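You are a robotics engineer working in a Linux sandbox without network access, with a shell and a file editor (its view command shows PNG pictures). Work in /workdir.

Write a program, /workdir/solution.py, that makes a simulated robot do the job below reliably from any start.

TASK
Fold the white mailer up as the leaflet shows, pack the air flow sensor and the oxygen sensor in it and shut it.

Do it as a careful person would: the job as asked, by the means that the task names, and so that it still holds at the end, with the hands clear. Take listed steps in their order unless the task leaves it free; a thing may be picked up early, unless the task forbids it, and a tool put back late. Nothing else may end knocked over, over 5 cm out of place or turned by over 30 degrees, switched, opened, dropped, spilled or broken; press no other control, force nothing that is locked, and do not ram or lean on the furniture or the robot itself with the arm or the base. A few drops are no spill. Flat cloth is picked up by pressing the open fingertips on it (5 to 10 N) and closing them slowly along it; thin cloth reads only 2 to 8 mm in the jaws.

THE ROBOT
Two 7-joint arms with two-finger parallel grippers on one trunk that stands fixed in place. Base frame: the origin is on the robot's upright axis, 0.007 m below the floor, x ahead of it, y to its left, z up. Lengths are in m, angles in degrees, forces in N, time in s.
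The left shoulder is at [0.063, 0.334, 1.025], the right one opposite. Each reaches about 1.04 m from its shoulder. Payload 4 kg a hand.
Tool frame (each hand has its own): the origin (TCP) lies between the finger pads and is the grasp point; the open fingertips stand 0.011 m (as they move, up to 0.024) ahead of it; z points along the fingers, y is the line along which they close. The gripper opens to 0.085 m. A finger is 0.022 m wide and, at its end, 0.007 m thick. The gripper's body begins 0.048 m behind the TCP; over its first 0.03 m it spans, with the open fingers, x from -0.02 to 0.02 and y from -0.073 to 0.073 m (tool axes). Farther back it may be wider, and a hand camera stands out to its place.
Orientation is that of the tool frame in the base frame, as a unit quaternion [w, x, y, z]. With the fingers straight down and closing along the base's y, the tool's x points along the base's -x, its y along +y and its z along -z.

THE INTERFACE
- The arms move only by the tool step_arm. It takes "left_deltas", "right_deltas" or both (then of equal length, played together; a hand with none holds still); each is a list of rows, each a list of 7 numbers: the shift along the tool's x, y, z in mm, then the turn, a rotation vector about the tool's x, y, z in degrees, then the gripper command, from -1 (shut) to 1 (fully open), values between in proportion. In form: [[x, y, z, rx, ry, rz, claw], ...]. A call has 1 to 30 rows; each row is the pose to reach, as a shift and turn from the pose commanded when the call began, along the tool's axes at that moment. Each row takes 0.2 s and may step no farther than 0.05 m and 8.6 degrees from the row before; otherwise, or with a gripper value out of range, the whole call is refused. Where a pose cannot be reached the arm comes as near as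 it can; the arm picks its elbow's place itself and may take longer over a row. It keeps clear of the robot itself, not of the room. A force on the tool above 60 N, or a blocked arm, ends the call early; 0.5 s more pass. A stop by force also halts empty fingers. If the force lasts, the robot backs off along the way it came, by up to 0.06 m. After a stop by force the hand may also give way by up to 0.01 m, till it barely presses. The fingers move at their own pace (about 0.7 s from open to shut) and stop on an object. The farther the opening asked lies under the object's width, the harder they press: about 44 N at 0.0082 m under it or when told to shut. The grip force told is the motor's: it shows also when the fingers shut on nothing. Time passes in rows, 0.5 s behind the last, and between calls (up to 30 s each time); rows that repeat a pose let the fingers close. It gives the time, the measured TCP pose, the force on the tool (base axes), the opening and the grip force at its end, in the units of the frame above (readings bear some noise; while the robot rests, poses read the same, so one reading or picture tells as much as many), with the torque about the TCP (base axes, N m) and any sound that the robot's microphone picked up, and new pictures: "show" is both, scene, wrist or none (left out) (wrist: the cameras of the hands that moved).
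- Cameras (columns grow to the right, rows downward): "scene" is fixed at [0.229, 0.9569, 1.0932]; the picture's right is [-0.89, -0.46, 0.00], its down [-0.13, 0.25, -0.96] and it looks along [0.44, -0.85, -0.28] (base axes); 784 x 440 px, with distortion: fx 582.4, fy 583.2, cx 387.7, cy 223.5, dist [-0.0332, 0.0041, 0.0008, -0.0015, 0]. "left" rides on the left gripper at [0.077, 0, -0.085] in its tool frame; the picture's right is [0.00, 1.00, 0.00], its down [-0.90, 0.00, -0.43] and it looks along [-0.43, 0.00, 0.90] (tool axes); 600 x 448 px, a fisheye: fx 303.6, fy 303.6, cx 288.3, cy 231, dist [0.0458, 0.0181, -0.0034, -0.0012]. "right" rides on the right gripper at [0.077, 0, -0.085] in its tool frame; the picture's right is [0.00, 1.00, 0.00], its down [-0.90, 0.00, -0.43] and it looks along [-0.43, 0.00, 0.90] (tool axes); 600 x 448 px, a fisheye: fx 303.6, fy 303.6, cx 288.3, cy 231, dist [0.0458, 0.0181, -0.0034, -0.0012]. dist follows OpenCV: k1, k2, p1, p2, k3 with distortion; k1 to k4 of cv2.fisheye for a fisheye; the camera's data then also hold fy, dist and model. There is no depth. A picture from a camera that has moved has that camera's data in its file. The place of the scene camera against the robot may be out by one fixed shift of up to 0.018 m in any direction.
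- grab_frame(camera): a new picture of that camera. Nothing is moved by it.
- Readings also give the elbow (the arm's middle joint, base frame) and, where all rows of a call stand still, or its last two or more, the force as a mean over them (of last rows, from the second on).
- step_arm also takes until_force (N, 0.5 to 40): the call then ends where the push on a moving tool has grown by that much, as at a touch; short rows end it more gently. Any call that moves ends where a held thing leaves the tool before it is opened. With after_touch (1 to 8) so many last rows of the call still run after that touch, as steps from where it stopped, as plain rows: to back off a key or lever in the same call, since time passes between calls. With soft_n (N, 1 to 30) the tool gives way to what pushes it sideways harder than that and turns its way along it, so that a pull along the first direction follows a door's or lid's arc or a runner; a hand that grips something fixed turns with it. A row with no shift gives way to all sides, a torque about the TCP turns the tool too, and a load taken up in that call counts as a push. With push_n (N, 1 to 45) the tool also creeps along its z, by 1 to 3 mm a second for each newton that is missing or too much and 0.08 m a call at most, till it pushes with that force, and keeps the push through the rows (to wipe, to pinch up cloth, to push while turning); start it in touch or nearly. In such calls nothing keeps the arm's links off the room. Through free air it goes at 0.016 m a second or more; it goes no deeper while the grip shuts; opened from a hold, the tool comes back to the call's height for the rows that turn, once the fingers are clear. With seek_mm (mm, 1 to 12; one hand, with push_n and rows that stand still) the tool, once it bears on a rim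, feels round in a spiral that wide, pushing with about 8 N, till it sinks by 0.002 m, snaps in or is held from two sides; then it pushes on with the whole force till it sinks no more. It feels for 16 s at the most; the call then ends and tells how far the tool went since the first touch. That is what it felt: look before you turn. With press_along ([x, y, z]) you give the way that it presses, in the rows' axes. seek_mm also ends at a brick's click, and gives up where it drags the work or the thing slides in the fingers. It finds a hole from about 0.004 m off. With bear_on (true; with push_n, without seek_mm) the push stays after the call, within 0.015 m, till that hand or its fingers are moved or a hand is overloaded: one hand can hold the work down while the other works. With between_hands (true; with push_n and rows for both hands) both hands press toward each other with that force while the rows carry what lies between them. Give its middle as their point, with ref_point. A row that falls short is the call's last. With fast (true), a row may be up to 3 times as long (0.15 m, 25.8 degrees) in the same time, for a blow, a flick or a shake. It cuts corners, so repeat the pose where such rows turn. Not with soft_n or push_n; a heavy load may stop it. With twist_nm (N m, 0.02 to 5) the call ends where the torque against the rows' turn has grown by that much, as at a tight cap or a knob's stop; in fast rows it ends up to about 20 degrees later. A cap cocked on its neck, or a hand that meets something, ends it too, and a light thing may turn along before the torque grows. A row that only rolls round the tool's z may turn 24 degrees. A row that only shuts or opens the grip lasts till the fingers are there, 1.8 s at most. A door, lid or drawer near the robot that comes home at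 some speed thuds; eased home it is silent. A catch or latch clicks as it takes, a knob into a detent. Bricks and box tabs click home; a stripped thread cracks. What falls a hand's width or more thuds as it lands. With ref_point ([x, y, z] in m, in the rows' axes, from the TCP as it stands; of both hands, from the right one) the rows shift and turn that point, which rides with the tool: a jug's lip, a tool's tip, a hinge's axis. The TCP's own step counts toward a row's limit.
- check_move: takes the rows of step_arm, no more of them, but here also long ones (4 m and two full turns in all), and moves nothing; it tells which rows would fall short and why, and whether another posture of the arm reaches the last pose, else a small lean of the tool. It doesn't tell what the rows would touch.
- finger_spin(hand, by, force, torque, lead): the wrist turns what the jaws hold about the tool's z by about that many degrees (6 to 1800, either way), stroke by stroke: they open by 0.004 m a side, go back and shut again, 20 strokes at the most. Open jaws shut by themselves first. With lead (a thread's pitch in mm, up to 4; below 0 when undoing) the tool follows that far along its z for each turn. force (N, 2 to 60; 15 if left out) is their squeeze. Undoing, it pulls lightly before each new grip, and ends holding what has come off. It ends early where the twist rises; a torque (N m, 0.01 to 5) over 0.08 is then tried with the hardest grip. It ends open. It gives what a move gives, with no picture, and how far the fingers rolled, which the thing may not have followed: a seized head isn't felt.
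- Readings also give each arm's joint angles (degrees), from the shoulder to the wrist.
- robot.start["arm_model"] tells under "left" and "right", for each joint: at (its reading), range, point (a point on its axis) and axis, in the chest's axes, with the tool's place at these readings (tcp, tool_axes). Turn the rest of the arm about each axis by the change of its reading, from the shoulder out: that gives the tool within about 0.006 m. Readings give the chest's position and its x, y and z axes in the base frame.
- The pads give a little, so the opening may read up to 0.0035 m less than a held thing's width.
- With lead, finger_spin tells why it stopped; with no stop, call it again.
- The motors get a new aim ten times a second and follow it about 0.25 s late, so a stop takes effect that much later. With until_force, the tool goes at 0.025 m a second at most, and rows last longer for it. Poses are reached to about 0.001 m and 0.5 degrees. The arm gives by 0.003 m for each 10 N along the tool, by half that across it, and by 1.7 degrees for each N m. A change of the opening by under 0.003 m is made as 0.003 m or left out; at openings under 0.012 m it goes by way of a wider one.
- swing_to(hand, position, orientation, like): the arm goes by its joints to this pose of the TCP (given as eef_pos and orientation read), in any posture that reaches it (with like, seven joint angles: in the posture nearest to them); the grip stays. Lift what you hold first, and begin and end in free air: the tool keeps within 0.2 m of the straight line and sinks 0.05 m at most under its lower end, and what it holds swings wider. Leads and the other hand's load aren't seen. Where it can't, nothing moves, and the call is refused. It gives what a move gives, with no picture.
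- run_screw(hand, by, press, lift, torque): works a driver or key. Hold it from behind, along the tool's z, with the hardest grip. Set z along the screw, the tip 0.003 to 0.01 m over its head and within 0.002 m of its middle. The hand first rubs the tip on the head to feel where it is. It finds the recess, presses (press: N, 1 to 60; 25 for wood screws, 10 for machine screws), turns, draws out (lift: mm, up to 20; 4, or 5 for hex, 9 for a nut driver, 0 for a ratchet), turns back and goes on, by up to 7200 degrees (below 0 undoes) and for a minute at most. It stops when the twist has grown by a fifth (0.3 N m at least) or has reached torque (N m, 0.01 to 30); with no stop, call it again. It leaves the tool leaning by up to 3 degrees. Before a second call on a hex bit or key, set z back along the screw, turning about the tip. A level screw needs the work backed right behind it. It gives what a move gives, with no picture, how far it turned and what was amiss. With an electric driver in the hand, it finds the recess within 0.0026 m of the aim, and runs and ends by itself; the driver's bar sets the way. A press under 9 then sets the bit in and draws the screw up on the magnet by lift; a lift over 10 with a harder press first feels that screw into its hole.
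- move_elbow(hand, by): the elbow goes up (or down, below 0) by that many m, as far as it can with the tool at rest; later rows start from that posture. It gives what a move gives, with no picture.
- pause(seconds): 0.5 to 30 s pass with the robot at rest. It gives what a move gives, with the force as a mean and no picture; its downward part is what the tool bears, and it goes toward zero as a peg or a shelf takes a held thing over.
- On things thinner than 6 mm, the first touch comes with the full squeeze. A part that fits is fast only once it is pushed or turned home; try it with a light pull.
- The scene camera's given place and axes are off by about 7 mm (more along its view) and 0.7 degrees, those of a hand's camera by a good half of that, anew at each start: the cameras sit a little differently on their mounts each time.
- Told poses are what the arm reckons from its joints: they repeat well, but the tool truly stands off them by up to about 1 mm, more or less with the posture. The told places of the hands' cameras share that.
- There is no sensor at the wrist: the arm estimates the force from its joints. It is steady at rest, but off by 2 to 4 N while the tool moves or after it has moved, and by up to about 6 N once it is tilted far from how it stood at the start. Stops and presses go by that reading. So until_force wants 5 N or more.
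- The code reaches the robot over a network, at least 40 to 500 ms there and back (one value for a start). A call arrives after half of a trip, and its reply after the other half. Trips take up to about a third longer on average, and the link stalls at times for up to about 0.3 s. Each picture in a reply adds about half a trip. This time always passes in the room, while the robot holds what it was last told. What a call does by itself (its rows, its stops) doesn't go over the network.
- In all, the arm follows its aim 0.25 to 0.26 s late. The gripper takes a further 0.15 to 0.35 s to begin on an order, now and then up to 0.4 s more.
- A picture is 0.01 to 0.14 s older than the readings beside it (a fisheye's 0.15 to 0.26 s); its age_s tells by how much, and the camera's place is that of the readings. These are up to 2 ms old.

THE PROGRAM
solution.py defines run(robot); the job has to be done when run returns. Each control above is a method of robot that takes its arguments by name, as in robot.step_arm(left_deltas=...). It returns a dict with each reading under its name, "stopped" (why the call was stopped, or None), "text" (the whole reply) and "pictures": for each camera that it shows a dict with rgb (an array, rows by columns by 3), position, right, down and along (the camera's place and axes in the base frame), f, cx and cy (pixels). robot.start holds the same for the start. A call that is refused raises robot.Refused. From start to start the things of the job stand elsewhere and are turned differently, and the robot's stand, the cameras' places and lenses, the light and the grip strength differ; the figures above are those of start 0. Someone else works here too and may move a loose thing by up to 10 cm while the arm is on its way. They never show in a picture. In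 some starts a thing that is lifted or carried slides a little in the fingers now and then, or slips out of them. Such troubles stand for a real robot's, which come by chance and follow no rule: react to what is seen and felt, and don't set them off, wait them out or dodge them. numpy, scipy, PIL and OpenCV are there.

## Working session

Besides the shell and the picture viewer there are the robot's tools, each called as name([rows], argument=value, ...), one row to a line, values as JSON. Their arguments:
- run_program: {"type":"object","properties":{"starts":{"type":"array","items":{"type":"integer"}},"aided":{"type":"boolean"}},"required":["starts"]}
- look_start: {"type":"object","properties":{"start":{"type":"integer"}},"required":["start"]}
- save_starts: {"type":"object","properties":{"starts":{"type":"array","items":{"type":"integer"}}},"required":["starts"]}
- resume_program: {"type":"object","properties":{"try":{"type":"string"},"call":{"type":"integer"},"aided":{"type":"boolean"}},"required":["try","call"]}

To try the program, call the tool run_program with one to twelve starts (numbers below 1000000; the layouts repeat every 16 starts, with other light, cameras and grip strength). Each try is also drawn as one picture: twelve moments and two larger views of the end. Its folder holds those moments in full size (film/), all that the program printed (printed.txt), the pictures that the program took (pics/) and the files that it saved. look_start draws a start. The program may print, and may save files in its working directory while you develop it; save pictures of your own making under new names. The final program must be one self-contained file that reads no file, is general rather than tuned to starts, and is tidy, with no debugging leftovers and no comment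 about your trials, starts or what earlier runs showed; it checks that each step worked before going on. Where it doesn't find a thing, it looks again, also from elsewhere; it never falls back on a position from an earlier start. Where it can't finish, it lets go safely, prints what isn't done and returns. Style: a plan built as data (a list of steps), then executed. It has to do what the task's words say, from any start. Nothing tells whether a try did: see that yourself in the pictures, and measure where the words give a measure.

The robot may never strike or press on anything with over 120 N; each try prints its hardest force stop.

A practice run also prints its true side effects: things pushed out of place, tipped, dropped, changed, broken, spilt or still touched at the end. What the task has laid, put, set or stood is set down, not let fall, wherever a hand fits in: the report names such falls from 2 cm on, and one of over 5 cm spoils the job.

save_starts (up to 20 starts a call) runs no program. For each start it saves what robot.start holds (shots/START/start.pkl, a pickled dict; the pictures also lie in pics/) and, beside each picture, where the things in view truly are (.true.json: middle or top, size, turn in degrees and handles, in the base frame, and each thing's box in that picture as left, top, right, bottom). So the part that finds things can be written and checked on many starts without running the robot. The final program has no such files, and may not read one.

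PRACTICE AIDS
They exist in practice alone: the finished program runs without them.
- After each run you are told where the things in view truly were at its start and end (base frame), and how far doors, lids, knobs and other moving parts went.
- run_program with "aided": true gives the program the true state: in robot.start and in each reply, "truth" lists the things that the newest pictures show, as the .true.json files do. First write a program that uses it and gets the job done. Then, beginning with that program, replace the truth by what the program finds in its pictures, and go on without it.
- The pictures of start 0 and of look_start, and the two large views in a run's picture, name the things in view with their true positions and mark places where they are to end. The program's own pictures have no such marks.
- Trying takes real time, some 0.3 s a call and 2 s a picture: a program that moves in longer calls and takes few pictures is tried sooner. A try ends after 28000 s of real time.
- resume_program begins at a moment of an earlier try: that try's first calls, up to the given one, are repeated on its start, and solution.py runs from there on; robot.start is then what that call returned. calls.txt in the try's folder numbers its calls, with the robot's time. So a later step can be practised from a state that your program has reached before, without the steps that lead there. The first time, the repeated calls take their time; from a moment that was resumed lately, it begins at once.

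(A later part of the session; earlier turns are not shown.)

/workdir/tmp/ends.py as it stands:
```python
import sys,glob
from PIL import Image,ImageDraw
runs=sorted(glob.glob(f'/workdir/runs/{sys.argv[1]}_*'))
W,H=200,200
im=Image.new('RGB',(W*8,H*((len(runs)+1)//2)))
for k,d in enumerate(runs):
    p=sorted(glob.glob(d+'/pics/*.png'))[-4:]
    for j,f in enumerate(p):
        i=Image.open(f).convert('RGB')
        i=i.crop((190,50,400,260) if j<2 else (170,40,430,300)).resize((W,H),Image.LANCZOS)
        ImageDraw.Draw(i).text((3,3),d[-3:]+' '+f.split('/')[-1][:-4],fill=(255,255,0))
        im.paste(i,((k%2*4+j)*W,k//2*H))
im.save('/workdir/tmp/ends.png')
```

View /workdir/tmp/l3012.png

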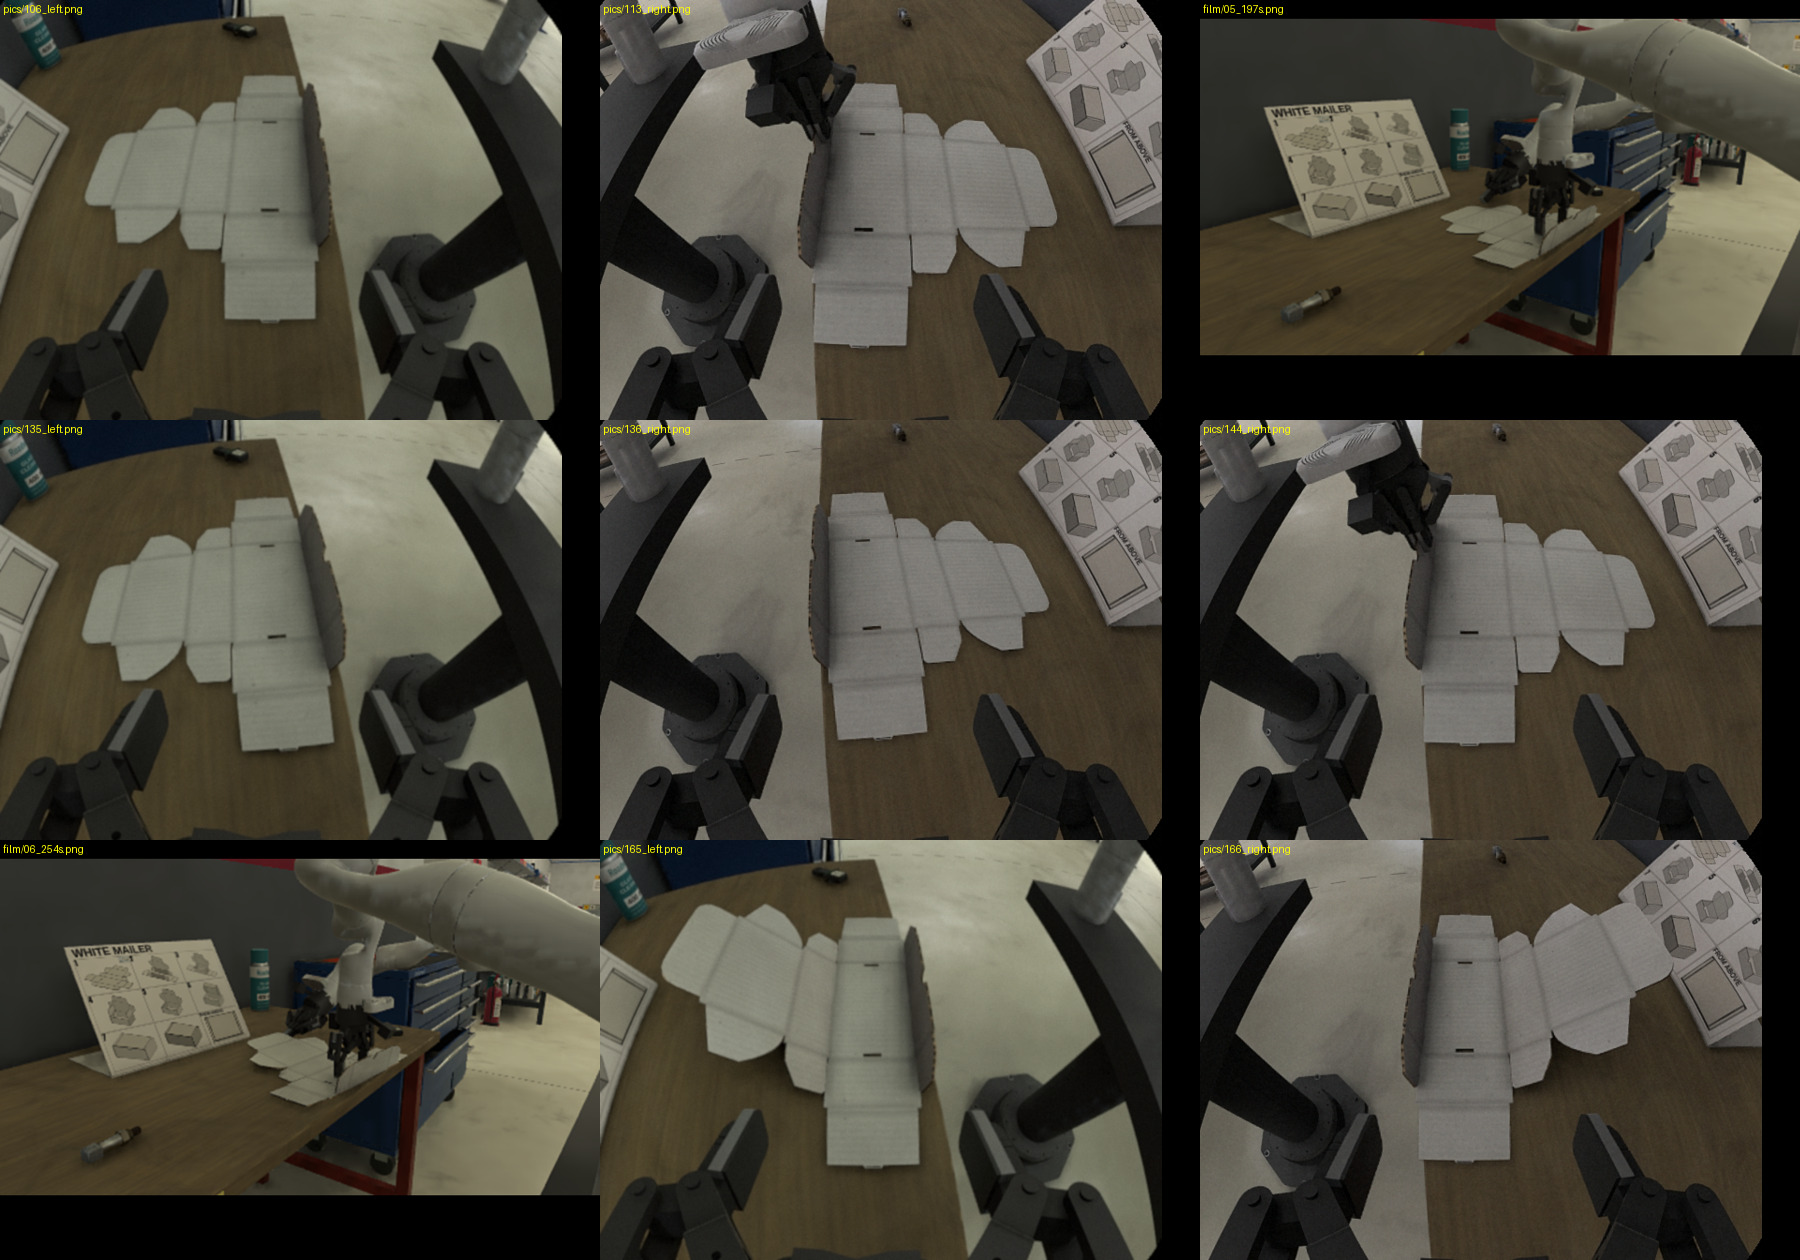

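run_program(starts=[5010,5011,5013,5019,5021,5012,6004,5009])

```text
start 5010: the program ran to its end; ended at 900 s after 418 calls; force stops 0; side effects: none; picture: runs/063_start5010/film.png
truly, at the start (base frame, m): white mailer middle [0.618, -0.078, 0.744], turned -102.0 degrees; air flow sensor middle [0.535, -0.387, 0.752], turned 153.0 degrees; white mailer inside top [0.622, -0.079, 0.746], turned -102.0 degrees; oxygen sensor middle [0.491, 0.224, 0.754], turned -114.0 degrees; white mailer right inner wall middle [0.582, -0.251, 0.744], turned to -0.0 degrees (shut 90.0, open 0.0); white mailer right wall top middle [0.588, -0.22, 0.744], turned to -0.0 degrees (shut 90.0, open 0.0); white mailer left front ear middle [0.561, 0.038, 0.744], turned to -0.0 degrees (shut 90.0, open 0.0); white mailer right outer wall middle [0.595, -0.188, 0.744], turned to -0.0 degrees (shut 90.0, open 0.0); white mailer right front ear middle [0.519, -0.162, 0.744], turned to -0.0 degrees (shut 90.0, open 0.0); white mailer right back ear middle [0.674, -0.195, 0.744], turned to 0.0 degrees (shut 90.0, open 0.0); white mailer left inner wall middle [0.654, 0.094, 0.744], turned to -0.0 degrees (shut 90.0, open 0.0); white mailer left wall top middle [0.647, 0.064, 0.744], turned to -0.0 degrees (shut 90.0, open 0.0); white mailer front wall middle [0.539, -0.062, 0.744], turned to 0.0 degrees (shut 90.0, open 0.0); white mailer left outer wall middle [0.641, 0.032, 0.744], turned to -0.0 degrees (shut 90.0, open 0.0); white mailer right lid wing middle [0.755, -0.202, 0.744], turned to 0.0 degrees (shut 90.0, open 0.0)
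truly, at the end (base frame, m): white mailer left wall top middle [0.554, 0.082, 0.802], turned to 93.0 degrees (shut 90.0, open 0.0); white mailer right wall top middle [0.554, -0.078, 0.802], turned to 94.2 degrees (shut 90.0, open 0.0); white mailer left outer wall middle [0.554, 0.085, 0.774], turned to 89.5 degrees (shut 90.0, open 0.0); white mailer right outer wall middle [0.554, -0.082, 0.774], turned to 89.5 degrees (shut 90.0, open 0.0); white mailer left lid wing middle [0.555, 0.074, 0.779], turned to 90.0 degrees (shut 90.0, open 0.0); white mailer left inner wall middle [0.554, 0.078, 0.774], turned to 86.3 degrees (shut 90.0, open 0.0); white mailer right lid wing middle [0.555, -0.07, 0.779], turned to 91.0 degrees (shut 90.0, open 0.0); white mailer right inner wall middle [0.554, -0.075, 0.774], turned to 85.1 degrees (shut 90.0, open 0.0); white mailer lid middle [0.554, 0.002, 0.8], turned to 91.5 degrees (shut 90.0, open 0.0); white mailer back wall middle [0.605, 0.002, 0.774], turned to 91.1 degrees (shut 90.0, open 0.0); white mailer front wall middle [0.502, 0.002, 0.773], turned to 89.3 degrees (shut 90.0, open 0.0)
truly, parts that move: white mailer right inner wall turns from 90 (shut) to 0 (open) degrees: -0 at the start, -0 to 108.2 on the way, 85.1 at the end; white mailer right wall top turns from 90 (shut) to 0 (open) degrees: -0 at the start, -0.1 to 98.7 on the way, 94.2 at the end; white mailer left front ear turns from 90 (shut) to 0 (open) degrees: -0 at the start, -3 to 155.4 on the way, 89.4 at the end; white mailer right outer wall turns from 90 (shut) to 0 (open) degrees: -0 at the start, -0 to 90.4 on the way, 89.5 at the end; white mailer right front ear turns from 90 (shut) to 0 (open) degrees: -0 at the start, -3 to 145.7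 on the way, 89.4 at the end; white mailer right back ear turns from 90 (shut) to 0 (open) degrees: 0 at the start, -1.1 to 149.6 on the way, 89.5 at the end; white mailer left inner wall turns from 90 (shut) to 0 (open) degrees: -0 at the start, -0 to 108.5 on the way, 86.3 at the end; white mailer left wall top turns from 90 (shut) to 0 (open) degrees: -0 at the start, -0.2 to 99.3 on the way, 93 at the end
Trouble in the step 'pack the air flow sensor': the fingers missed the air flow sensor
The mailer is folded, packed and shut.

start 5011: the program ran to its end; ended at 831 s after 395 calls; force stops 0; side effects: none; picture: runs/063_start5011/film.png
truly, at the start (base frame, m): white mailer middle [0.634, -0.245, 0.746], turned 151.0 degrees; air flow sensor middle [0.749, -0.493, 0.753], turned 176.0 degrees; white mailer inside top [0.632, -0.249, 0.747], turned 151.0 degrees; oxygen sensor middle [0.716, 0.068, 0.755], turned -27.0 degrees; white mailer tuck flap middle [0.52, -0.45, 0.746], turned to -0.0 degrees (shut 90.0, open 0.0); white mailer lid middle [0.556, -0.385, 0.746], turned to -0.0 degrees (shut 90.0, open 0.0); white mailer right lid wing middle [0.475, -0.34, 0.746], turned to 0.0 degrees (shut 90.0, open 0.0); white mailer left lid wing middle [0.637, -0.43, 0.746], turned to 0.0 degrees (shut 90.0, open 0.0); white mailer back wall middle [0.594, -0.316, 0.746], turned to -0.0 degrees (shut 90.0, open 0.0); white mailer right back ear middle [0.506, -0.265, 0.746], turned to 0.0 degrees (shut 90.0, open 0.0); white mailer left back ear middle [0.685, -0.364, 0.746], turned to 0.0 degrees (shut 90.0, open 0.0); white mailer right outer wall middle [0.535, -0.191, 0.746], turned to -0.0 degrees (shut 90.0, open 0.0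); white mailer left outer wall middle [0.732, -0.3, 0.746], turned to -0.0 degrees (shut 90.0, open 0.0); white mailer right wall top middle [0.507, -0.175, 0.746], turned to -0.0 degrees (shut 90.0, open 0.0); white mailer left wall top middle [0.76, -0.316, 0.746], turned to -0.0 degrees (shut 90.0, open 0.0); white mailer right inner wall middle [0.479, -0.16, 0.746], turned to -0.0 degrees (shut 90.0, open 0.0)
truly, at the end (base frame, m): white mailer middle [0.558, -0.001, 0.746], turned -90.0 degrees; white mailer right wall top middle [0.558, -0.081, 0.803], turned to 94.3 degrees (shut 90.0, open 0.0); white mailer left wall top middle [0.557, 0.08, 0.803], turned to 93.1 degrees (shut 90.0, open 0.0); white mailer right outer wall middle [0.558, -0.084, 0.775], turned to 89.5 degrees (shut 90.0, open 0.0); white mailer left outer wall middle [0.557, 0.083, 0.775], turned to 89.5 degrees (shut 90.0, open 0.0); white mailer right lid wing middle [0.559, -0.072, 0.78], turned to 91.5 degrees (shut 90.0, open 0.0); white mailer right inner wall middle [0.558, -0.077, 0.775], turned to 85.0 degrees (shut 90.0, open 0.0); white mailer left lid wing middle [0.559, 0.071, 0.78], turned to 91.9 degrees (shut 90.0, open 0.0); white mailer left inner wall middle [0.557, 0.076, 0.775], turned to 86.2 degrees (shut 90.0, open 0.0); white mailer lid middle [0.558, -0.001, 0.801], turned to 91.5 degrees (shut 90.0, open 0.0); white mailer tuck flap middle [0.509, -0.001, 0.774], turned to 88.1 degrees (shut 90.0, open 0.0); white mailer front wall middle [0.506, -0.001, 0.774], turned to 89.3 degrees (shut 90.0, open 0.0); white mailer back wall middle [0.609, 0.0, 0.775], turned to 91.1 degrees (shut 90.0, open 0.0)
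truly, parts that move: white mailer tuck flap turns from 90 (shut) to 0 (open) degrees: -0 at the start, -0 to 117 on the way, 88.1 at the end; white mailer lid turns from 90 (shut) to 0 (open) degrees: -0 at the start, -0.9 to 91.5 on the way, 91.5 at the end; white mailer right lid wing turns from 90 (shut) to 0 (open) degrees: 0 at the start, -0.8 to 154.7 on the way, 91.5 at the end; white mailer left lid wing turns from 90 (shut) to 0 (open) degrees: 0 at the start, 0 to 155.2 on the way, 91.9 at the end; white mailer back wall turns from 90 (shut) to 0 (open) degrees: -0 at the start, -0 to 91.2 on the way, 91.1 at the end; white mailer right back ear turns from 90 (shut) to 0 (open) degrees: 0 at the start, -1.2 to 149.1 on the way, 89.5 at the end; white mailer left back ear turns from 90 (shut) to 0 (open) degrees: 0 at the start, -1.2 to 151.1 on the way, 89.5 at the end; white mailer right outer wall turns from 90 (shut) to 0 (open) degrees: -0 at the start, -0 to 90.4 on the way, 89.5 at the end
The mailer is folded, packed and shut.

start 5013: the program ran to its end; ended at 982 s after 428 calls; force stops 0; side effects: none; picture: runs/063_start5013/film.png
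truly, at the start (base frame, m): white mailer middle [0.534, -0.099, 0.751], turned -41.0 degrees; air flow sensor middle [0.585, -0.397, 0.759], turned -116.0 degrees; white mailer inside top [0.537, -0.096, 0.752], turned -41.0 degrees; oxygen sensor middle [0.795, 0.18, 0.76], turned 176.0 degrees; white mailer right front ear middle [0.56, -0.226, 0.751], turned to -0.0 degrees (shut 90.0, open 0.0); white mailer front wall middle [0.482, -0.16, 0.751], turned to 0.0 degrees (shut 90.0, open 0.0); white mailer right outer wall middle [0.62, -0.173, 0.751], turned to -0.0 degrees (shut 90.0, open 0.0); white mailer right wall top middle [0.644, -0.194, 0.751], turned to -0.0 degrees (shut 90.0, open 0.0); white mailer left front ear middle [0.405, -0.093, 0.751], turned to -0.0 degrees (shut 90.0, open 0.0); white mailer right inner wall middle [0.668, -0.214, 0.751], turned to -0.0 degrees (shut 90.0, open 0.0); white mailer left outer wall middle [0.449, -0.026, 0.751], turned to -0.0 degrees (shut 90.0, open 0.0); white mailer right back ear middle [0.664, -0.106, 0.751], turned to 0.0 degrees (shut 90.0, open 0.0); white mailer back wall middle [0.587, -0.038, 0.751], turned to -0.0 degrees (shut 90.0, open 0.0); white mailer left wall top middle [0.425, -0.005, 0.751], turned to -0.0 degrees (shut 90.0, open 0.0); white mailer left inner wall middle [0.401, 0.016, 0.751], turned to -0.0 degrees (shut 90.0, open 0.0); white mailer left back ear middle [0.508, 0.027, 0.751], turned to 0.0 degrees (shut 90.0, open 0.0)
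truly, at the end (base frame, m): white mailer right wall top middle [0.554, -0.082, 0.809], turned to 94.2 degrees (shut 90.0, open 0.0); white mailer left wall top middle [0.556, 0.078, 0.809], turned to 92.8 degrees (shut 90.0, open 0.0); white mailer right outer wall middle [0.554, -0.086, 0.78], turned to 89.5 degrees (shut 90.0, open 0.0); white mailer left outer wall middle [0.556, 0.081, 0.78], turned to 89.5 degrees (shut 90.0, open 0.0); white mailer right lid wing middle [0.555, -0.075, 0.786], turned to 89.1 degrees (shut 90.0, open 0.0); white mailer right inner wall middle [0.554, -0.079, 0.78], turned to 85.0 degrees (shut 90.0, open 0.0); white mailer left lid wing middle [0.557, 0.069, 0.786], turned to 91.0 degrees (shut 90.0, open 0.0); white mailer left inner wall middle [0.556, 0.074, 0.78], turned to 86.5 degrees (shut 90.0, open 0.0); white mailer lid middle [0.555, -0.002, 0.807], turned to 91.5 degrees (shut 90.0, open 0.0); white mailer back wall middle [0.606, -0.003, 0.78], turned to 91.1 degrees (shut 90.0, open 0.0); white mailer front wall middle [0.503, -0.002, 0.78], turned to 89.3 degrees (shut 90.0, open 0.0); leaflet middle [0.964, -0.092, 0.882], turned -91.0 degrees
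truly, parts that move: white mailer right front ear turns from 90 (shut) to 0 (open) degrees: -0 at the start, -2.6 to 149.8 on the way, 89.4 at the end; white mailer front wall turns from 90 (shut) to 0 (open) degrees: 0 at the start, 0 to 135.8 on the way, 89.3 at the end; white mailer right outer wall turns from 90 (shut) to 0 (open) degrees: -0 at the start, -0 to 90.4 on the way, 89.5 at the end; white mailer right wall top turns from 90 (shut) to 0 (open) degrees: -0 at the start, -0.2 to 99.2 on the way, 94.2 at the end; white mailer left front ear turns from 90 (shut) to 0 (open) degrees: -0 at the start, -2.6 to 157 on the way, 89.4 at the end; white mailer right inner wall turns from 90 (shut) to 0 (open) degrees: -0 at the start, -0 to 105.6 on the way, 85 at the end; white mailer left outer wall turns from 90 (shut) to 0 (open) degrees: -0 at the start, -0.1 to 90.5 on the way, 89.5 at the end; white mailer right back ear turns from 90 (shut) to 0 (open) degrees: 0 at the start, -1.4 to 146.9 on the way, 89.5 at the end
Trouble in the step 'roll the left side over its ears': the mailer has shifted in the fingers
The mailer is folded, packed and shut.

start 5019: the program ran to its end; ended at 945 s after 433 calls; force stops 0; side effects: none; picture: runs/063_start5019/film.png
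truly, at the start (base frame, m): white mailer middle [0.566, 0.042, 0.743], turned 68.0 degrees; air flow sensor middle [0.637, -0.221, 0.75], turned 104.0 degrees; white mailer inside top [0.562, 0.044, 0.744], turned 68.0 degrees; oxygen sensor middle [0.591, 0.412, 0.752], turned -102.0 degrees; white mailer left inner wall middle [0.498, -0.121, 0.743], turned to 0.0 degrees (shut 90.0, open 0.0); white mailer left wall top middle [0.51, -0.092, 0.743], turned to -0.0 degrees (shut 90.0, open 0.0); white mailer left outer wall middle [0.523, -0.062, 0.743], turned to -0.0 degrees (shut 90.0, open 0.0); white mailer left front ear middle [0.6, -0.083, 0.743], turned to -0.0 degrees (shut 90.0, open 0.0); white mailer left back ear middle [0.454, -0.022, 0.743], turned to 0.0 degrees (shut 90.0, open 0.0); white mailer right lid wing middle [0.454, 0.189, 0.743], turned to 0.0 degrees (shut 90.0, open 0.0); white mailer front wall middle [0.64, 0.012, 0.743], turned to 0.0 degrees (shut 90.0, open 0.0); white mailer right back ear middle [0.532, 0.167, 0.743], turned to 0.0 degrees (shut 90.0, open 0.0); white mailer left lid wing middle [0.383, 0.017, 0.743], turned to 0.0 degrees (shut 90.0, open 0.0); white mailer back wall middle [0.491, 0.073, 0.743], turned to -0.0 degrees (shut 90.0, open 0.0); white mailer right wall top middle [0.621, 0.176, 0.743], turned to -0.0 degrees (shut 90.0, open 0.0); white mailer right inner wall middle [0.633, 0.205, 0.743], turned to -0.0 degrees (shut 90.0, open 0.0)
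truly, at the end (base frame, m): white mailer left wall top middle [0.557, 0.08, 0.8], turned to 92.6 degrees (shut 90.0, open 0.0); white mailer right wall top middle [0.562, -0.08, 0.8], turned to 94.0 degrees (shut 90.0, open 0.0); white mailer left outer wall middle [0.557, 0.084, 0.772], turned to 89.5 degrees (shut 90.0, open 0.0); white mailer right outer wall middle [0.562, -0.083, 0.772], turned to 89.5 degrees (shut 90.0, open 0.0); white mailer left lid wing middle [0.559, 0.072, 0.777], turned to 90.5 degrees (shut 90.0, open 0.0); white mailer left inner wall middle [0.557, 0.077, 0.772], turned to 86.7 degrees (shut 90.0, open 0.0); white mailer right lid wing middle [0.562, -0.071, 0.777], turned to 91.7 degrees (shut 90.0, open 0.0); white mailer right inner wall middle [0.561, -0.076, 0.772], turned to 85.3 degrees (shut 90.0, open 0.0); white mailer lid middle [0.56, 0.0, 0.798], turned to 91.5 degrees (shut 90.0, open 0.0); white mailer front wall middle [0.508, -0.001, 0.771], turned to 89.3 degrees (shut 90.0, open 0.0); white mailer back wall middle [0.61, 0.002, 0.772], turned to 91.1 degrees (shut 90.0, open 0.0)
truly, parts that move: white mailer left inner wall turns from 90 (shut) to 0 (open) degrees: 0 at the start, 0 to 108.2 on the way, 86.7 at the end; white mailer left wall top turns from 90 (shut) to 0 (open) degrees: -0 at the start, -0.3 to 99.5 on the way, 92.6 at the end; white mailer left outer wall turns from 90 (shut) to 0 (open) degrees: -0 at the start, -0.1 to 90.4 on the way, 89.5 at the end; white mailer left front ear turns from 90 (shut) to 0 (open) degrees: -0 at the start, -1.5 to 153.7 on the way, 89.4 at the end; white mailer left back ear turns from 90 (shut) to 0 (open) degrees: 0 at the start, -1.7 to 152.3 on the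 way, 89.4 at the end; white mailer right lid wing turns from 90 (shut) to 0 (open) degrees: 0 at the start, -1.2 to 155 on the way, 91.7 at the end; white mailer front wall turns from 90 (shut) to 0 (open) degrees: 0 at the start, 0 to 135.1 on the way, 89.3 at the end; white mailer right back ear turns from 90 (shut) to 0 (open) degrees: 0 at the start, -1.4 to 146.5 on the way, 89.5 at the end
Trouble in the step 'pack the oxygen sensor': the oxygen sensor slipped out of the fingers
The mailer is folded, packed and shut.

start 5021: the program ran to its end; ended at 812 s after 402 calls; force stops 0; side effects: none; picture: runs/063_start5021/film.png
truly, at the start (base frame, m): white mailer middle [0.622, -0.294, 0.733], turned -9.0 degrees; air flow sensor middle [0.546, -0.469, 0.741], turned 123.0 degrees; white mailer inside top [0.622, -0.291, 0.735], turned -9.0 degrees; oxygen sensor middle [0.637, 0.16, 0.743], turned 47.0 degrees; white mailer left front ear middle [0.508, -0.356, 0.733], turned to -0.0 degrees (shut 90.0, open 0.0); white mailer left outer wall middle [0.511, -0.276, 0.733], turned to -0.0 degrees (shut 90.0, open 0.0); white mailer left wall top middle [0.479, -0.271, 0.733], turned to -0.0 degrees (shut 90.0, open 0.0); white mailer front wall middle [0.609, -0.374, 0.733], turned to 0.0 degrees (shut 90.0, open 0.0); white mailer left inner wall middle [0.448, -0.266, 0.733], turned to -0.0 degrees (shut 90.0, open 0.0); white mailer left back ear middle [0.533, -0.2, 0.733], turned to 0.0 degrees (shut 90.0, open 0.0); white mailer left lid wing middle [0.556, -0.122, 0.733], turned to 0.0 degrees (shut 90.0, open 0.0); white mailer right front ear middle [0.71, -0.389, 0.733], turned to -0.0 degrees (shut 90.0, open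 0.0); white mailer back wall middle [0.635, -0.215, 0.733], turned to -0.0 degrees (shut 90.0, open 0.0); white mailer right outer wall middle [0.733, -0.313, 0.733], turned to -0.0 degrees (shut 90.0, open 0.0); white mailer tuck flap middle [0.66, -0.063, 0.733], turned to -0.0 degrees (shut 90.0, open 0.0); white mailer right wall top middle [0.765, -0.318, 0.733], turned to -0.0 degrees (shut 90.0, open 0.0)
truly, at the end (base frame, m): white mailer right wall top middle [0.552, -0.083, 0.791], turned to 94.5 degrees (shut 90.0, open 0.0); white mailer left wall top middle [0.553, 0.077, 0.791], turned to 93.1 degrees (shut 90.0, open 0.0); white mailer right outer wall middle [0.552, -0.087, 0.763], turned to 89.5 degrees (shut 90.0, open 0.0); white mailer right lid wing middle [0.553, -0.075, 0.768], turned to 91.3 degrees (shut 90.0, open 0.0); white mailer right inner wall middle [0.552, -0.08, 0.763], turned to 84.8 degrees (shut 90.0, open 0.0); white mailer left outer wall middle [0.553, 0.08, 0.763], turned to 89.5 degrees (shut 90.0, open 0.0); white mailer left inner wall middle [0.553, 0.073, 0.763], turned to 86.2 degrees (shut 90.0, open 0.0); white mailer left lid wing middle [0.554, 0.068, 0.768], turned to 91.9 degrees (shut 90.0, open 0.0); white mailer lid middle [0.553, -0.003, 0.789], turned to 91.5 degrees (shut 90.0, open 0.0); white mailer back wall middle [0.604, -0.003, 0.762], turned to 91.2 degrees (shut 90.0, open 0.0); white mailer tuck flap middle [0.504, -0.003, 0.761], turned to 88.1 degrees (shut 90.0, open 0.0); white mailer front wall middle [0.501, -0.003, 0.762], turned to 89.3 degrees (shut 90.0, open 0.0)
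truly, parts that move: white mailer left front ear turns from 90 (shut) to 0 (open) degrees: -0 at the start, -2.2 to 157.5 on the way, 89.4 at the end; white mailer left outer wall turns from 90 (shut) to 0 (open) degrees: -0 at the start, -0 to 90.4 on the way, 89.5 at the end; white mailer left wall top turns from 90 (shut) to 0 (open) degrees: -0 at the start, -0.3 to 99.1 on the way, 93.1 at the end; white mailer front wall turns from 90 (shut) to 0 (open) degrees: 0 at the start, 0 to 135.5 on the way, 89.3 at the end; white mailer left inner wall turns from 90 (shut) to 0 (open) degrees: -0 at the start, -0 to 107.4 on the way, 86.2 at the end; white mailer left back ear turns from 90 (shut) to 0 (open) degrees: 0 at the start, -1.4 to 153.1 on the way, 89.5 at the end; white mailer left lid wing turns from 90 (shut) to 0 (open) degrees: 0 at the start, 0 to 155.3 on the way, 91.9 at the end; white mailer right front ear turns from 90 (shut) to 0 (open) degrees: -0 at the start, -2.2 to 150 on the way, 89.4 at the end
The mailer is folded, packed and shut.

start 5012: the program ran to its end; ended at 946 s after 385 calls; force stops 0; side effects: none; picture: runs/063_start5012/film.png
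truly, at the start (base frame, m): white mailer middle [0.642, 0.197, 0.744], turned -96.0 degrees; air flow sensor middle [0.855, -0.153, 0.752], turned 172.0 degrees; white mailer inside top [0.646, 0.197, 0.746], turned -96.0 degrees; oxygen sensor middle [0.742, 0.478, 0.754], turned 96.0 degrees; white mailer left front ear middle [0.573, 0.307, 0.744], turned to -0.0 degrees (shut 90.0, open 0.0); white mailer left inner wall middle [0.659, 0.373, 0.744], turned to -0.0 degrees (shut 90.0, open 0.0); white mailer left wall top middle [0.656, 0.341, 0.744], turned to -0.0 degrees (shut 90.0, open 0.0); white mailer left outer wall middle [0.653, 0.309, 0.744], turned to -0.0 degrees (shut 90.0, open 0.0); white mailer front wall middle [0.562, 0.205, 0.744], turned to 0.0 degrees (shut 90.0, open 0.0); white mailer left back ear middle [0.731, 0.291, 0.744], turned to 0.0 degrees (shut 90.0, open 0.0)
truly, at the end (base frame, m): white mailer right wall top middle [0.591, -0.082, 0.802], turned to 94.2 degrees (shut 90.0, open 0.0); white mailer left wall top middle [0.589, 0.079, 0.802], turned to 93.4 degrees (shut 90.0, open 0.0); white mailer right outer wall middle [0.591, -0.085, 0.774], turned to 89.5 degrees (shut 90.0, open 0.0); white mailer left outer wall middle [0.589, 0.082, 0.774], turned to 89.5 degrees (shut 90.0, open 0.0); white mailer right lid wing middle [0.592, -0.073, 0.779], turned to 91.8 degrees (shut 90.0, open 0.0); white mailer right inner wall middle [0.591, -0.078, 0.774], turned to 85.1 degrees (shut 90.0, open 0.0); white mailer left lid wing middle [0.59, 0.07, 0.779], turned to 90.8 degrees (shut 90.0, open 0.0); white mailer left inner wall middle [0.589, 0.075, 0.774], turned to 85.9 degrees (shut 90.0, open 0.0); white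 mailer lid middle [0.59, -0.002, 0.8], turned to 91.5 degrees (shut 90.0, open 0.0); white mailer back wall middle [0.641, -0.001, 0.774], turned to 91.1 degrees (shut 90.0, open 0.0); white mailer front wall middle [0.538, -0.002, 0.773], turned to 89.3 degrees (shut 90.0, open 0.0)
truly, parts that move: white mailer left front ear turns from 90 (shut) to 0 (open) degrees: -0 at the start, -0.1 to 156.4 on the way, 89.4 at the end; white mailer left inner wall turns from 90 (shut) to 0 (open) degrees: -0 at the start, -0 to 105.2 on the way, 85.9 at the end; white mailer left wall top turns from 90 (shut) to 0 (open) degrees: -0 at the start, -0.2 to 99.4 on the way, 93.4 at the end; white mailer left outer wall turns from 90 (shut) to 0 (open) degrees: -0 at the start, -0 to 90.4 on the way, 89.5 at the end; white mailer front wall turns from 90 (shut) to 0 (open) degrees: 0 at the start, 0 to 132.9 on the way, 89.3 at the end; white mailer left back ear turns from 90 (shut) to 0 (open) degrees: 0 at the start, -1.3 to 151.2 on the way, 89.5 at the end; white mailer back wall turns from 90 (shut) to 0 (open) degrees: -0 at the start, -0 to 91.1 on the way, 91.1 at the end; white mailer left lid wing turns from 90 (shut) to 0 (open) degrees: 0 at the start, 0 to 152.9 on the way, 90.8 at the end
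The mailer is folded, packed and shut.

start 6004: the program ran to its end; ended at 797 s after 386 calls; force stops 0; side effects: none; picture: runs/063_start6004/film.png
truly, at the start (base frame, m): white mailer middle [0.642, 0.197, 0.744], turned -96.0 degrees; air flow sensor middle [0.855, -0.153, 0.752], turned 172.0 degrees; white mailer inside top [0.646, 0.197, 0.746], turned -96.0 degrees; oxygen sensor middle [0.742, 0.478, 0.754], turned 96.0 degrees; white mailer left front ear middle [0.573, 0.307, 0.744], turned to -0.0 degrees (shut 90.0, open 0.0); white mailer front wall middle [0.562, 0.205, 0.744], turned to 0.0 degrees (shut 90.0, open 0.0); white mailer left outer wall middle [0.653, 0.309, 0.744], turned to -0.0 degrees (shut 90.0, open 0.0); white mailer left wall top middle [0.656, 0.341, 0.744], turned to -0.0 degrees (shut 90.0, open 0.0); white mailer left inner wall middle [0.659, 0.373, 0.744], turned to -0.0 degrees (shut 90.0, open 0.0); white mailer right front ear middle [0.553, 0.103, 0.744], turned to -0.0 degrees (shut 90.0, open 0.0); white mailer left back ear middle [0.731, 0.291, 0.744], turned to 0.0 degrees (shut 90.0, open 0.0); white mailer back wall middle [0.722, 0.189, 0.744], turned to -0.0 degrees (shut 90.0, open 0.0); white mailer right outer wall middle [0.631, 0.085, 0.744], turned to -0.0 degrees (shut 90.0, open 0.0); white mailer right wall top middle [0.628, 0.053, 0.744], turned to -0.0 degrees (shut 90.0, open 0.0); white mailer left lid wing middle [0.81, 0.274, 0.744], turned to 0.0 degrees (shut 90.0, open 0.0); white mailer right back ear middle [0.711, 0.088, 0.744], turned to 0.0 degrees (shut 90.0, open 0.0)
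truly, at the end (base frame, m): white mailer left wall top middle [0.596, 0.083, 0.802], turned to 93.0 degrees (shut 90.0, open 0.0); white mailer right wall top middle [0.598, -0.077, 0.802], turned to 94.0 degrees (shut 90.0, open 0.0); white mailer left outer wall middle [0.596, 0.086, 0.774], turned to 89.5 degrees (shut 90.0, open 0.0); white mailer left lid wing middle [0.598, 0.075, 0.779], turned to 89.9 degrees (shut 90.0, open 0.0); white mailer right outer wall middle [0.598, -0.081, 0.774], turned to 89.5 degrees (shut 90.0, open 0.0); white mailer left inner wall middle [0.596, 0.079, 0.774], turned to 86.3 degrees (shut 90.0, open 0.0); white mailer right lid wing middle [0.599, -0.069, 0.779], turned to 91.4 degrees (shut 90.0, open 0.0); white mailer right inner wall middle [0.598, -0.073, 0.774], turned to 85.2 degrees (shut 90.0, open 0.0); white mailer lid middle [0.597, 0.003, 0.8], turned to 91.5 degrees (shut 90.0, open 0.0); white mailer back wall middle [0.648, 0.003, 0.774], turned to 91.1 degrees (shut 90.0, open 0.0); white mailer front wall middle [0.545, 0.003, 0.773], turned to 89.3 degrees (shut 90.0, open 0.0)
truly, parts that move: white mailer left front ear turns from 90 (shut) to 0 (open) degrees: -0 at the start, -0.1 to 152.6 on the way, 89.4 at the end; white mailer front wall turns from 90 (shut) to 0 (open) degrees: 0 at the start, 0 to 133.2 on the way, 89.3 at the end; white mailer left outer wall turns from 90 (shut) to 0 (open) degrees: -0 at the start, -0 to 90.4 on the way, 89.5 at the end; white mailer left wall top turns from 90 (shut) to 0 (open) degrees: -0 at the start, -0.2 to 99.5 on the way, 93 at the end; white mailer left inner wall turns from 90 (shut) to 0 (open) degrees: -0 at the start, -0 to 108.4 on the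 way, 86.3 at the end; white mailer right front ear turns from 90 (shut) to 0 (open) degrees: -0 at the start, -0 to 152.3 on the way, 89.4 at the end; white mailer left back ear turns from 90 (shut) to 0 (open) degrees: 0 at the start, -1.2 to 152.9 on the way, 89.4 at the end; white mailer back wall turns from 90 (shut) to 0 (open) degrees: -0 at the start, -0.1 to 91.1 on the way, 91.1 at the end
The mailer is folded, packed and shut.

start 5009: the program ran to its end; ended at 1081 s after 433 calls; force stops 0; side effects: none; picture: runs/063_start5009/film.png
truly, at the start (base frame, m): white mailer middle [0.625, -0.139, 0.751], turned 21.0 degrees; air flow sensor middle [0.682, -0.414, 0.759], turned -133.0 degrees; white mailer inside top [0.623, -0.136, 0.752], turned 21.0 degrees; oxygen sensor middle [0.851, 0.069, 0.76], turned -122.0 degrees; white mailer left inner wall middle [0.461, -0.204, 0.751], turned to -0.0 degrees (shut 90.0, open 0.0); white mailer left front ear middle [0.558, -0.25, 0.751], turned to -0.0 degrees (shut 90.0, open 0.0); white mailer left wall top middle [0.49, -0.192, 0.751], turned to -0.0 degrees (shut 90.0, open 0.0); white mailer left outer wall middle [0.52, -0.18, 0.751], turned to -0.0 degrees (shut 90.0, open 0.0); white mailer left back ear middle [0.501, -0.103, 0.751], turned to 0.0 degrees (shut 90.0, open 0.0); white mailer front wall middle [0.654, -0.214, 0.751], turned to 0.0 degrees (shut 90.0, open 0.0)
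truly, at the end (base frame, m): white mailer left wall top middle [0.601, 0.084, 0.809], turned to 92.3 degrees (shut 90.0, open 0.0); white mailer right wall top middle [0.583, -0.075, 0.809], turned to 91.9 degrees (shut 90.0, open 0.0); white mailer left outer wall middle [0.601, 0.088, 0.78], turned to 89.5 degrees (shut 90.0, open 0.0); white mailer left inner wall middle [0.6, 0.081, 0.781], turned to 87.0 degrees (shut 90.0, open 0.0); white mailer left lid wing middle [0.601, 0.073, 0.786], turned to 97.4 degrees (shut 90.0, open 0.0); white mailer right outer wall middle [0.583, -0.078, 0.78], turned to 89.5 degrees (shut 90.0, open 0.0); white mailer right inner wall middle [0.583, -0.071, 0.781], turned to 87.4 degrees (shut 90.0, open 0.0); white mailer right lid wing middle [0.585, -0.066, 0.786], turned to 92.7 degrees (shut 90.0, open 0.0); white mailer lid middle [0.592, 0.005, 0.807], turned to 91.5 degrees (shut 90.0, open 0.0); white mailer front wall middle [0.54, 0.01, 0.78], turned to 89.3 degrees (shut 90.0, open 0.0); white mailer back wall middle [0.643, -0.001, 0.78], turned to 91.1 degrees (shut 90.0, open 0.0)
truly, parts that move: white mailer left inner wall turns from 90 (shut) to 0 (open) degrees: -0 at the start, -0 to 109 on the way, 87 at the end; white mailer left front ear turns from 90 (shut) to 0 (open) degrees: -0 at the start, -0.1 to 151.6 on the way, 89.4 at the end; white mailer left wall top turns from 90 (shut) to 0 (open) degrees: -0 at the start, -0.2 to 99.4 on the way, 92.3 at the end; white mailer left outer wall turns from 90 (shut) to 0 (open) degrees: -0 at the start, -0 to 90.4 on the way, 89.5 at the end; white mailer left back ear turns from 90 (shut) to 0 (open) degrees: 0 at the start, -1.6 to 151 on the way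, 89.5 at the end; white mailer front wall turns from 90 (shut) to 0 (open) degrees: 0 at the start, 0 to 133.2 on the way, 89.3 at the end; white mailer right front ear turns from 90 (shut) to 0 (open) degrees: -0 at the start, -0 to 153.3 on the way, 89.4 at the end; white mailer tuck flap turns from 90 (shut) to 0 (open) degrees: -0 at the start, -0 to 114.9 on the way, 88.1 at the end
The mailer is folded, packed and shut.
```

```bash
cd /workdir && python3 tmp/ends.py 063 && cmp solution.py tmp/solution_062.py && echo unchanged
```

```text
unchanged
```

View /workdir/tmp/ends.png

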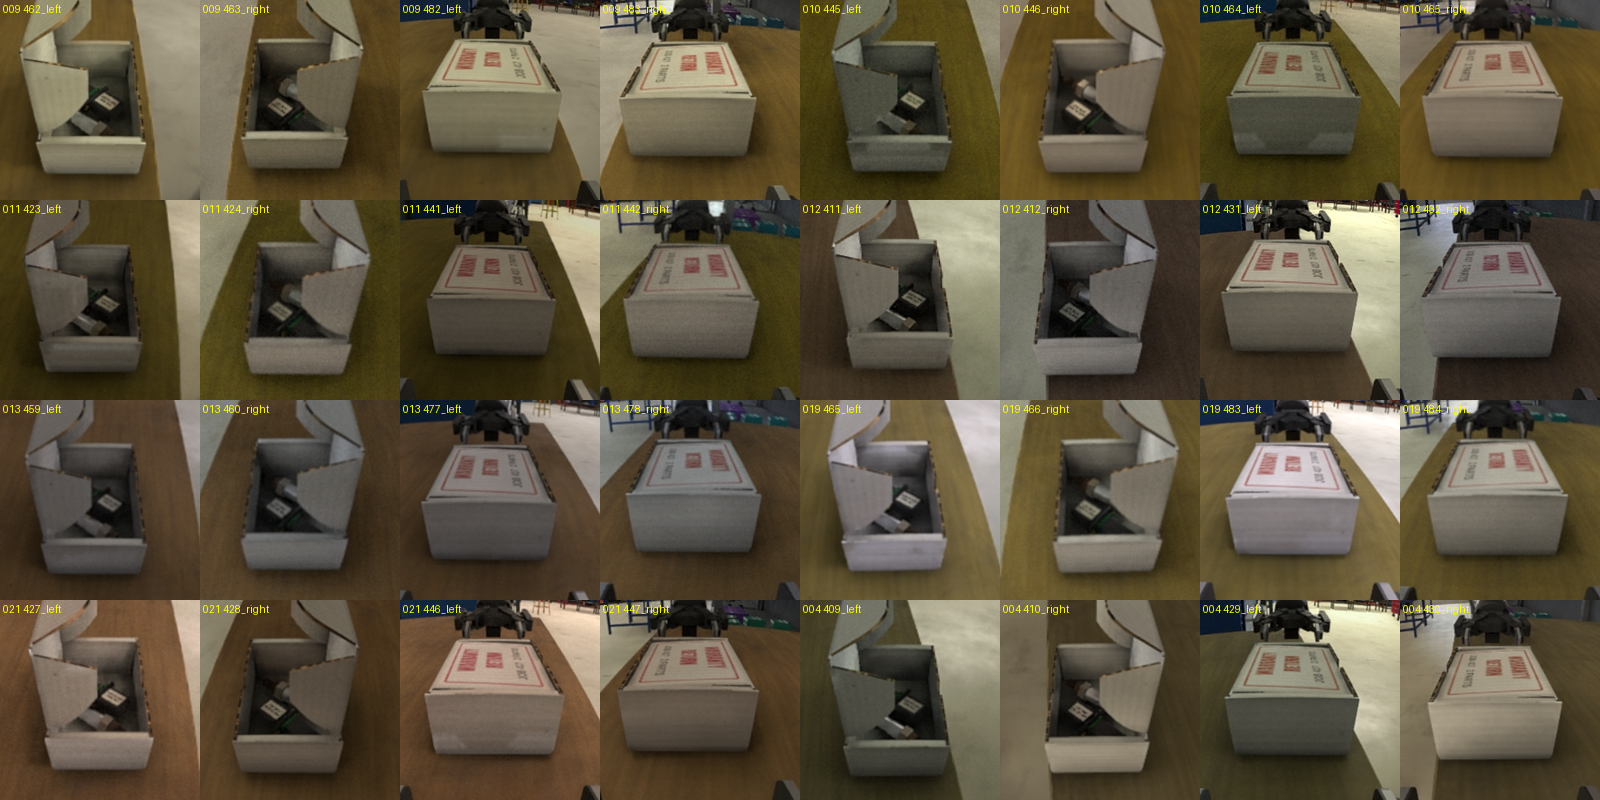

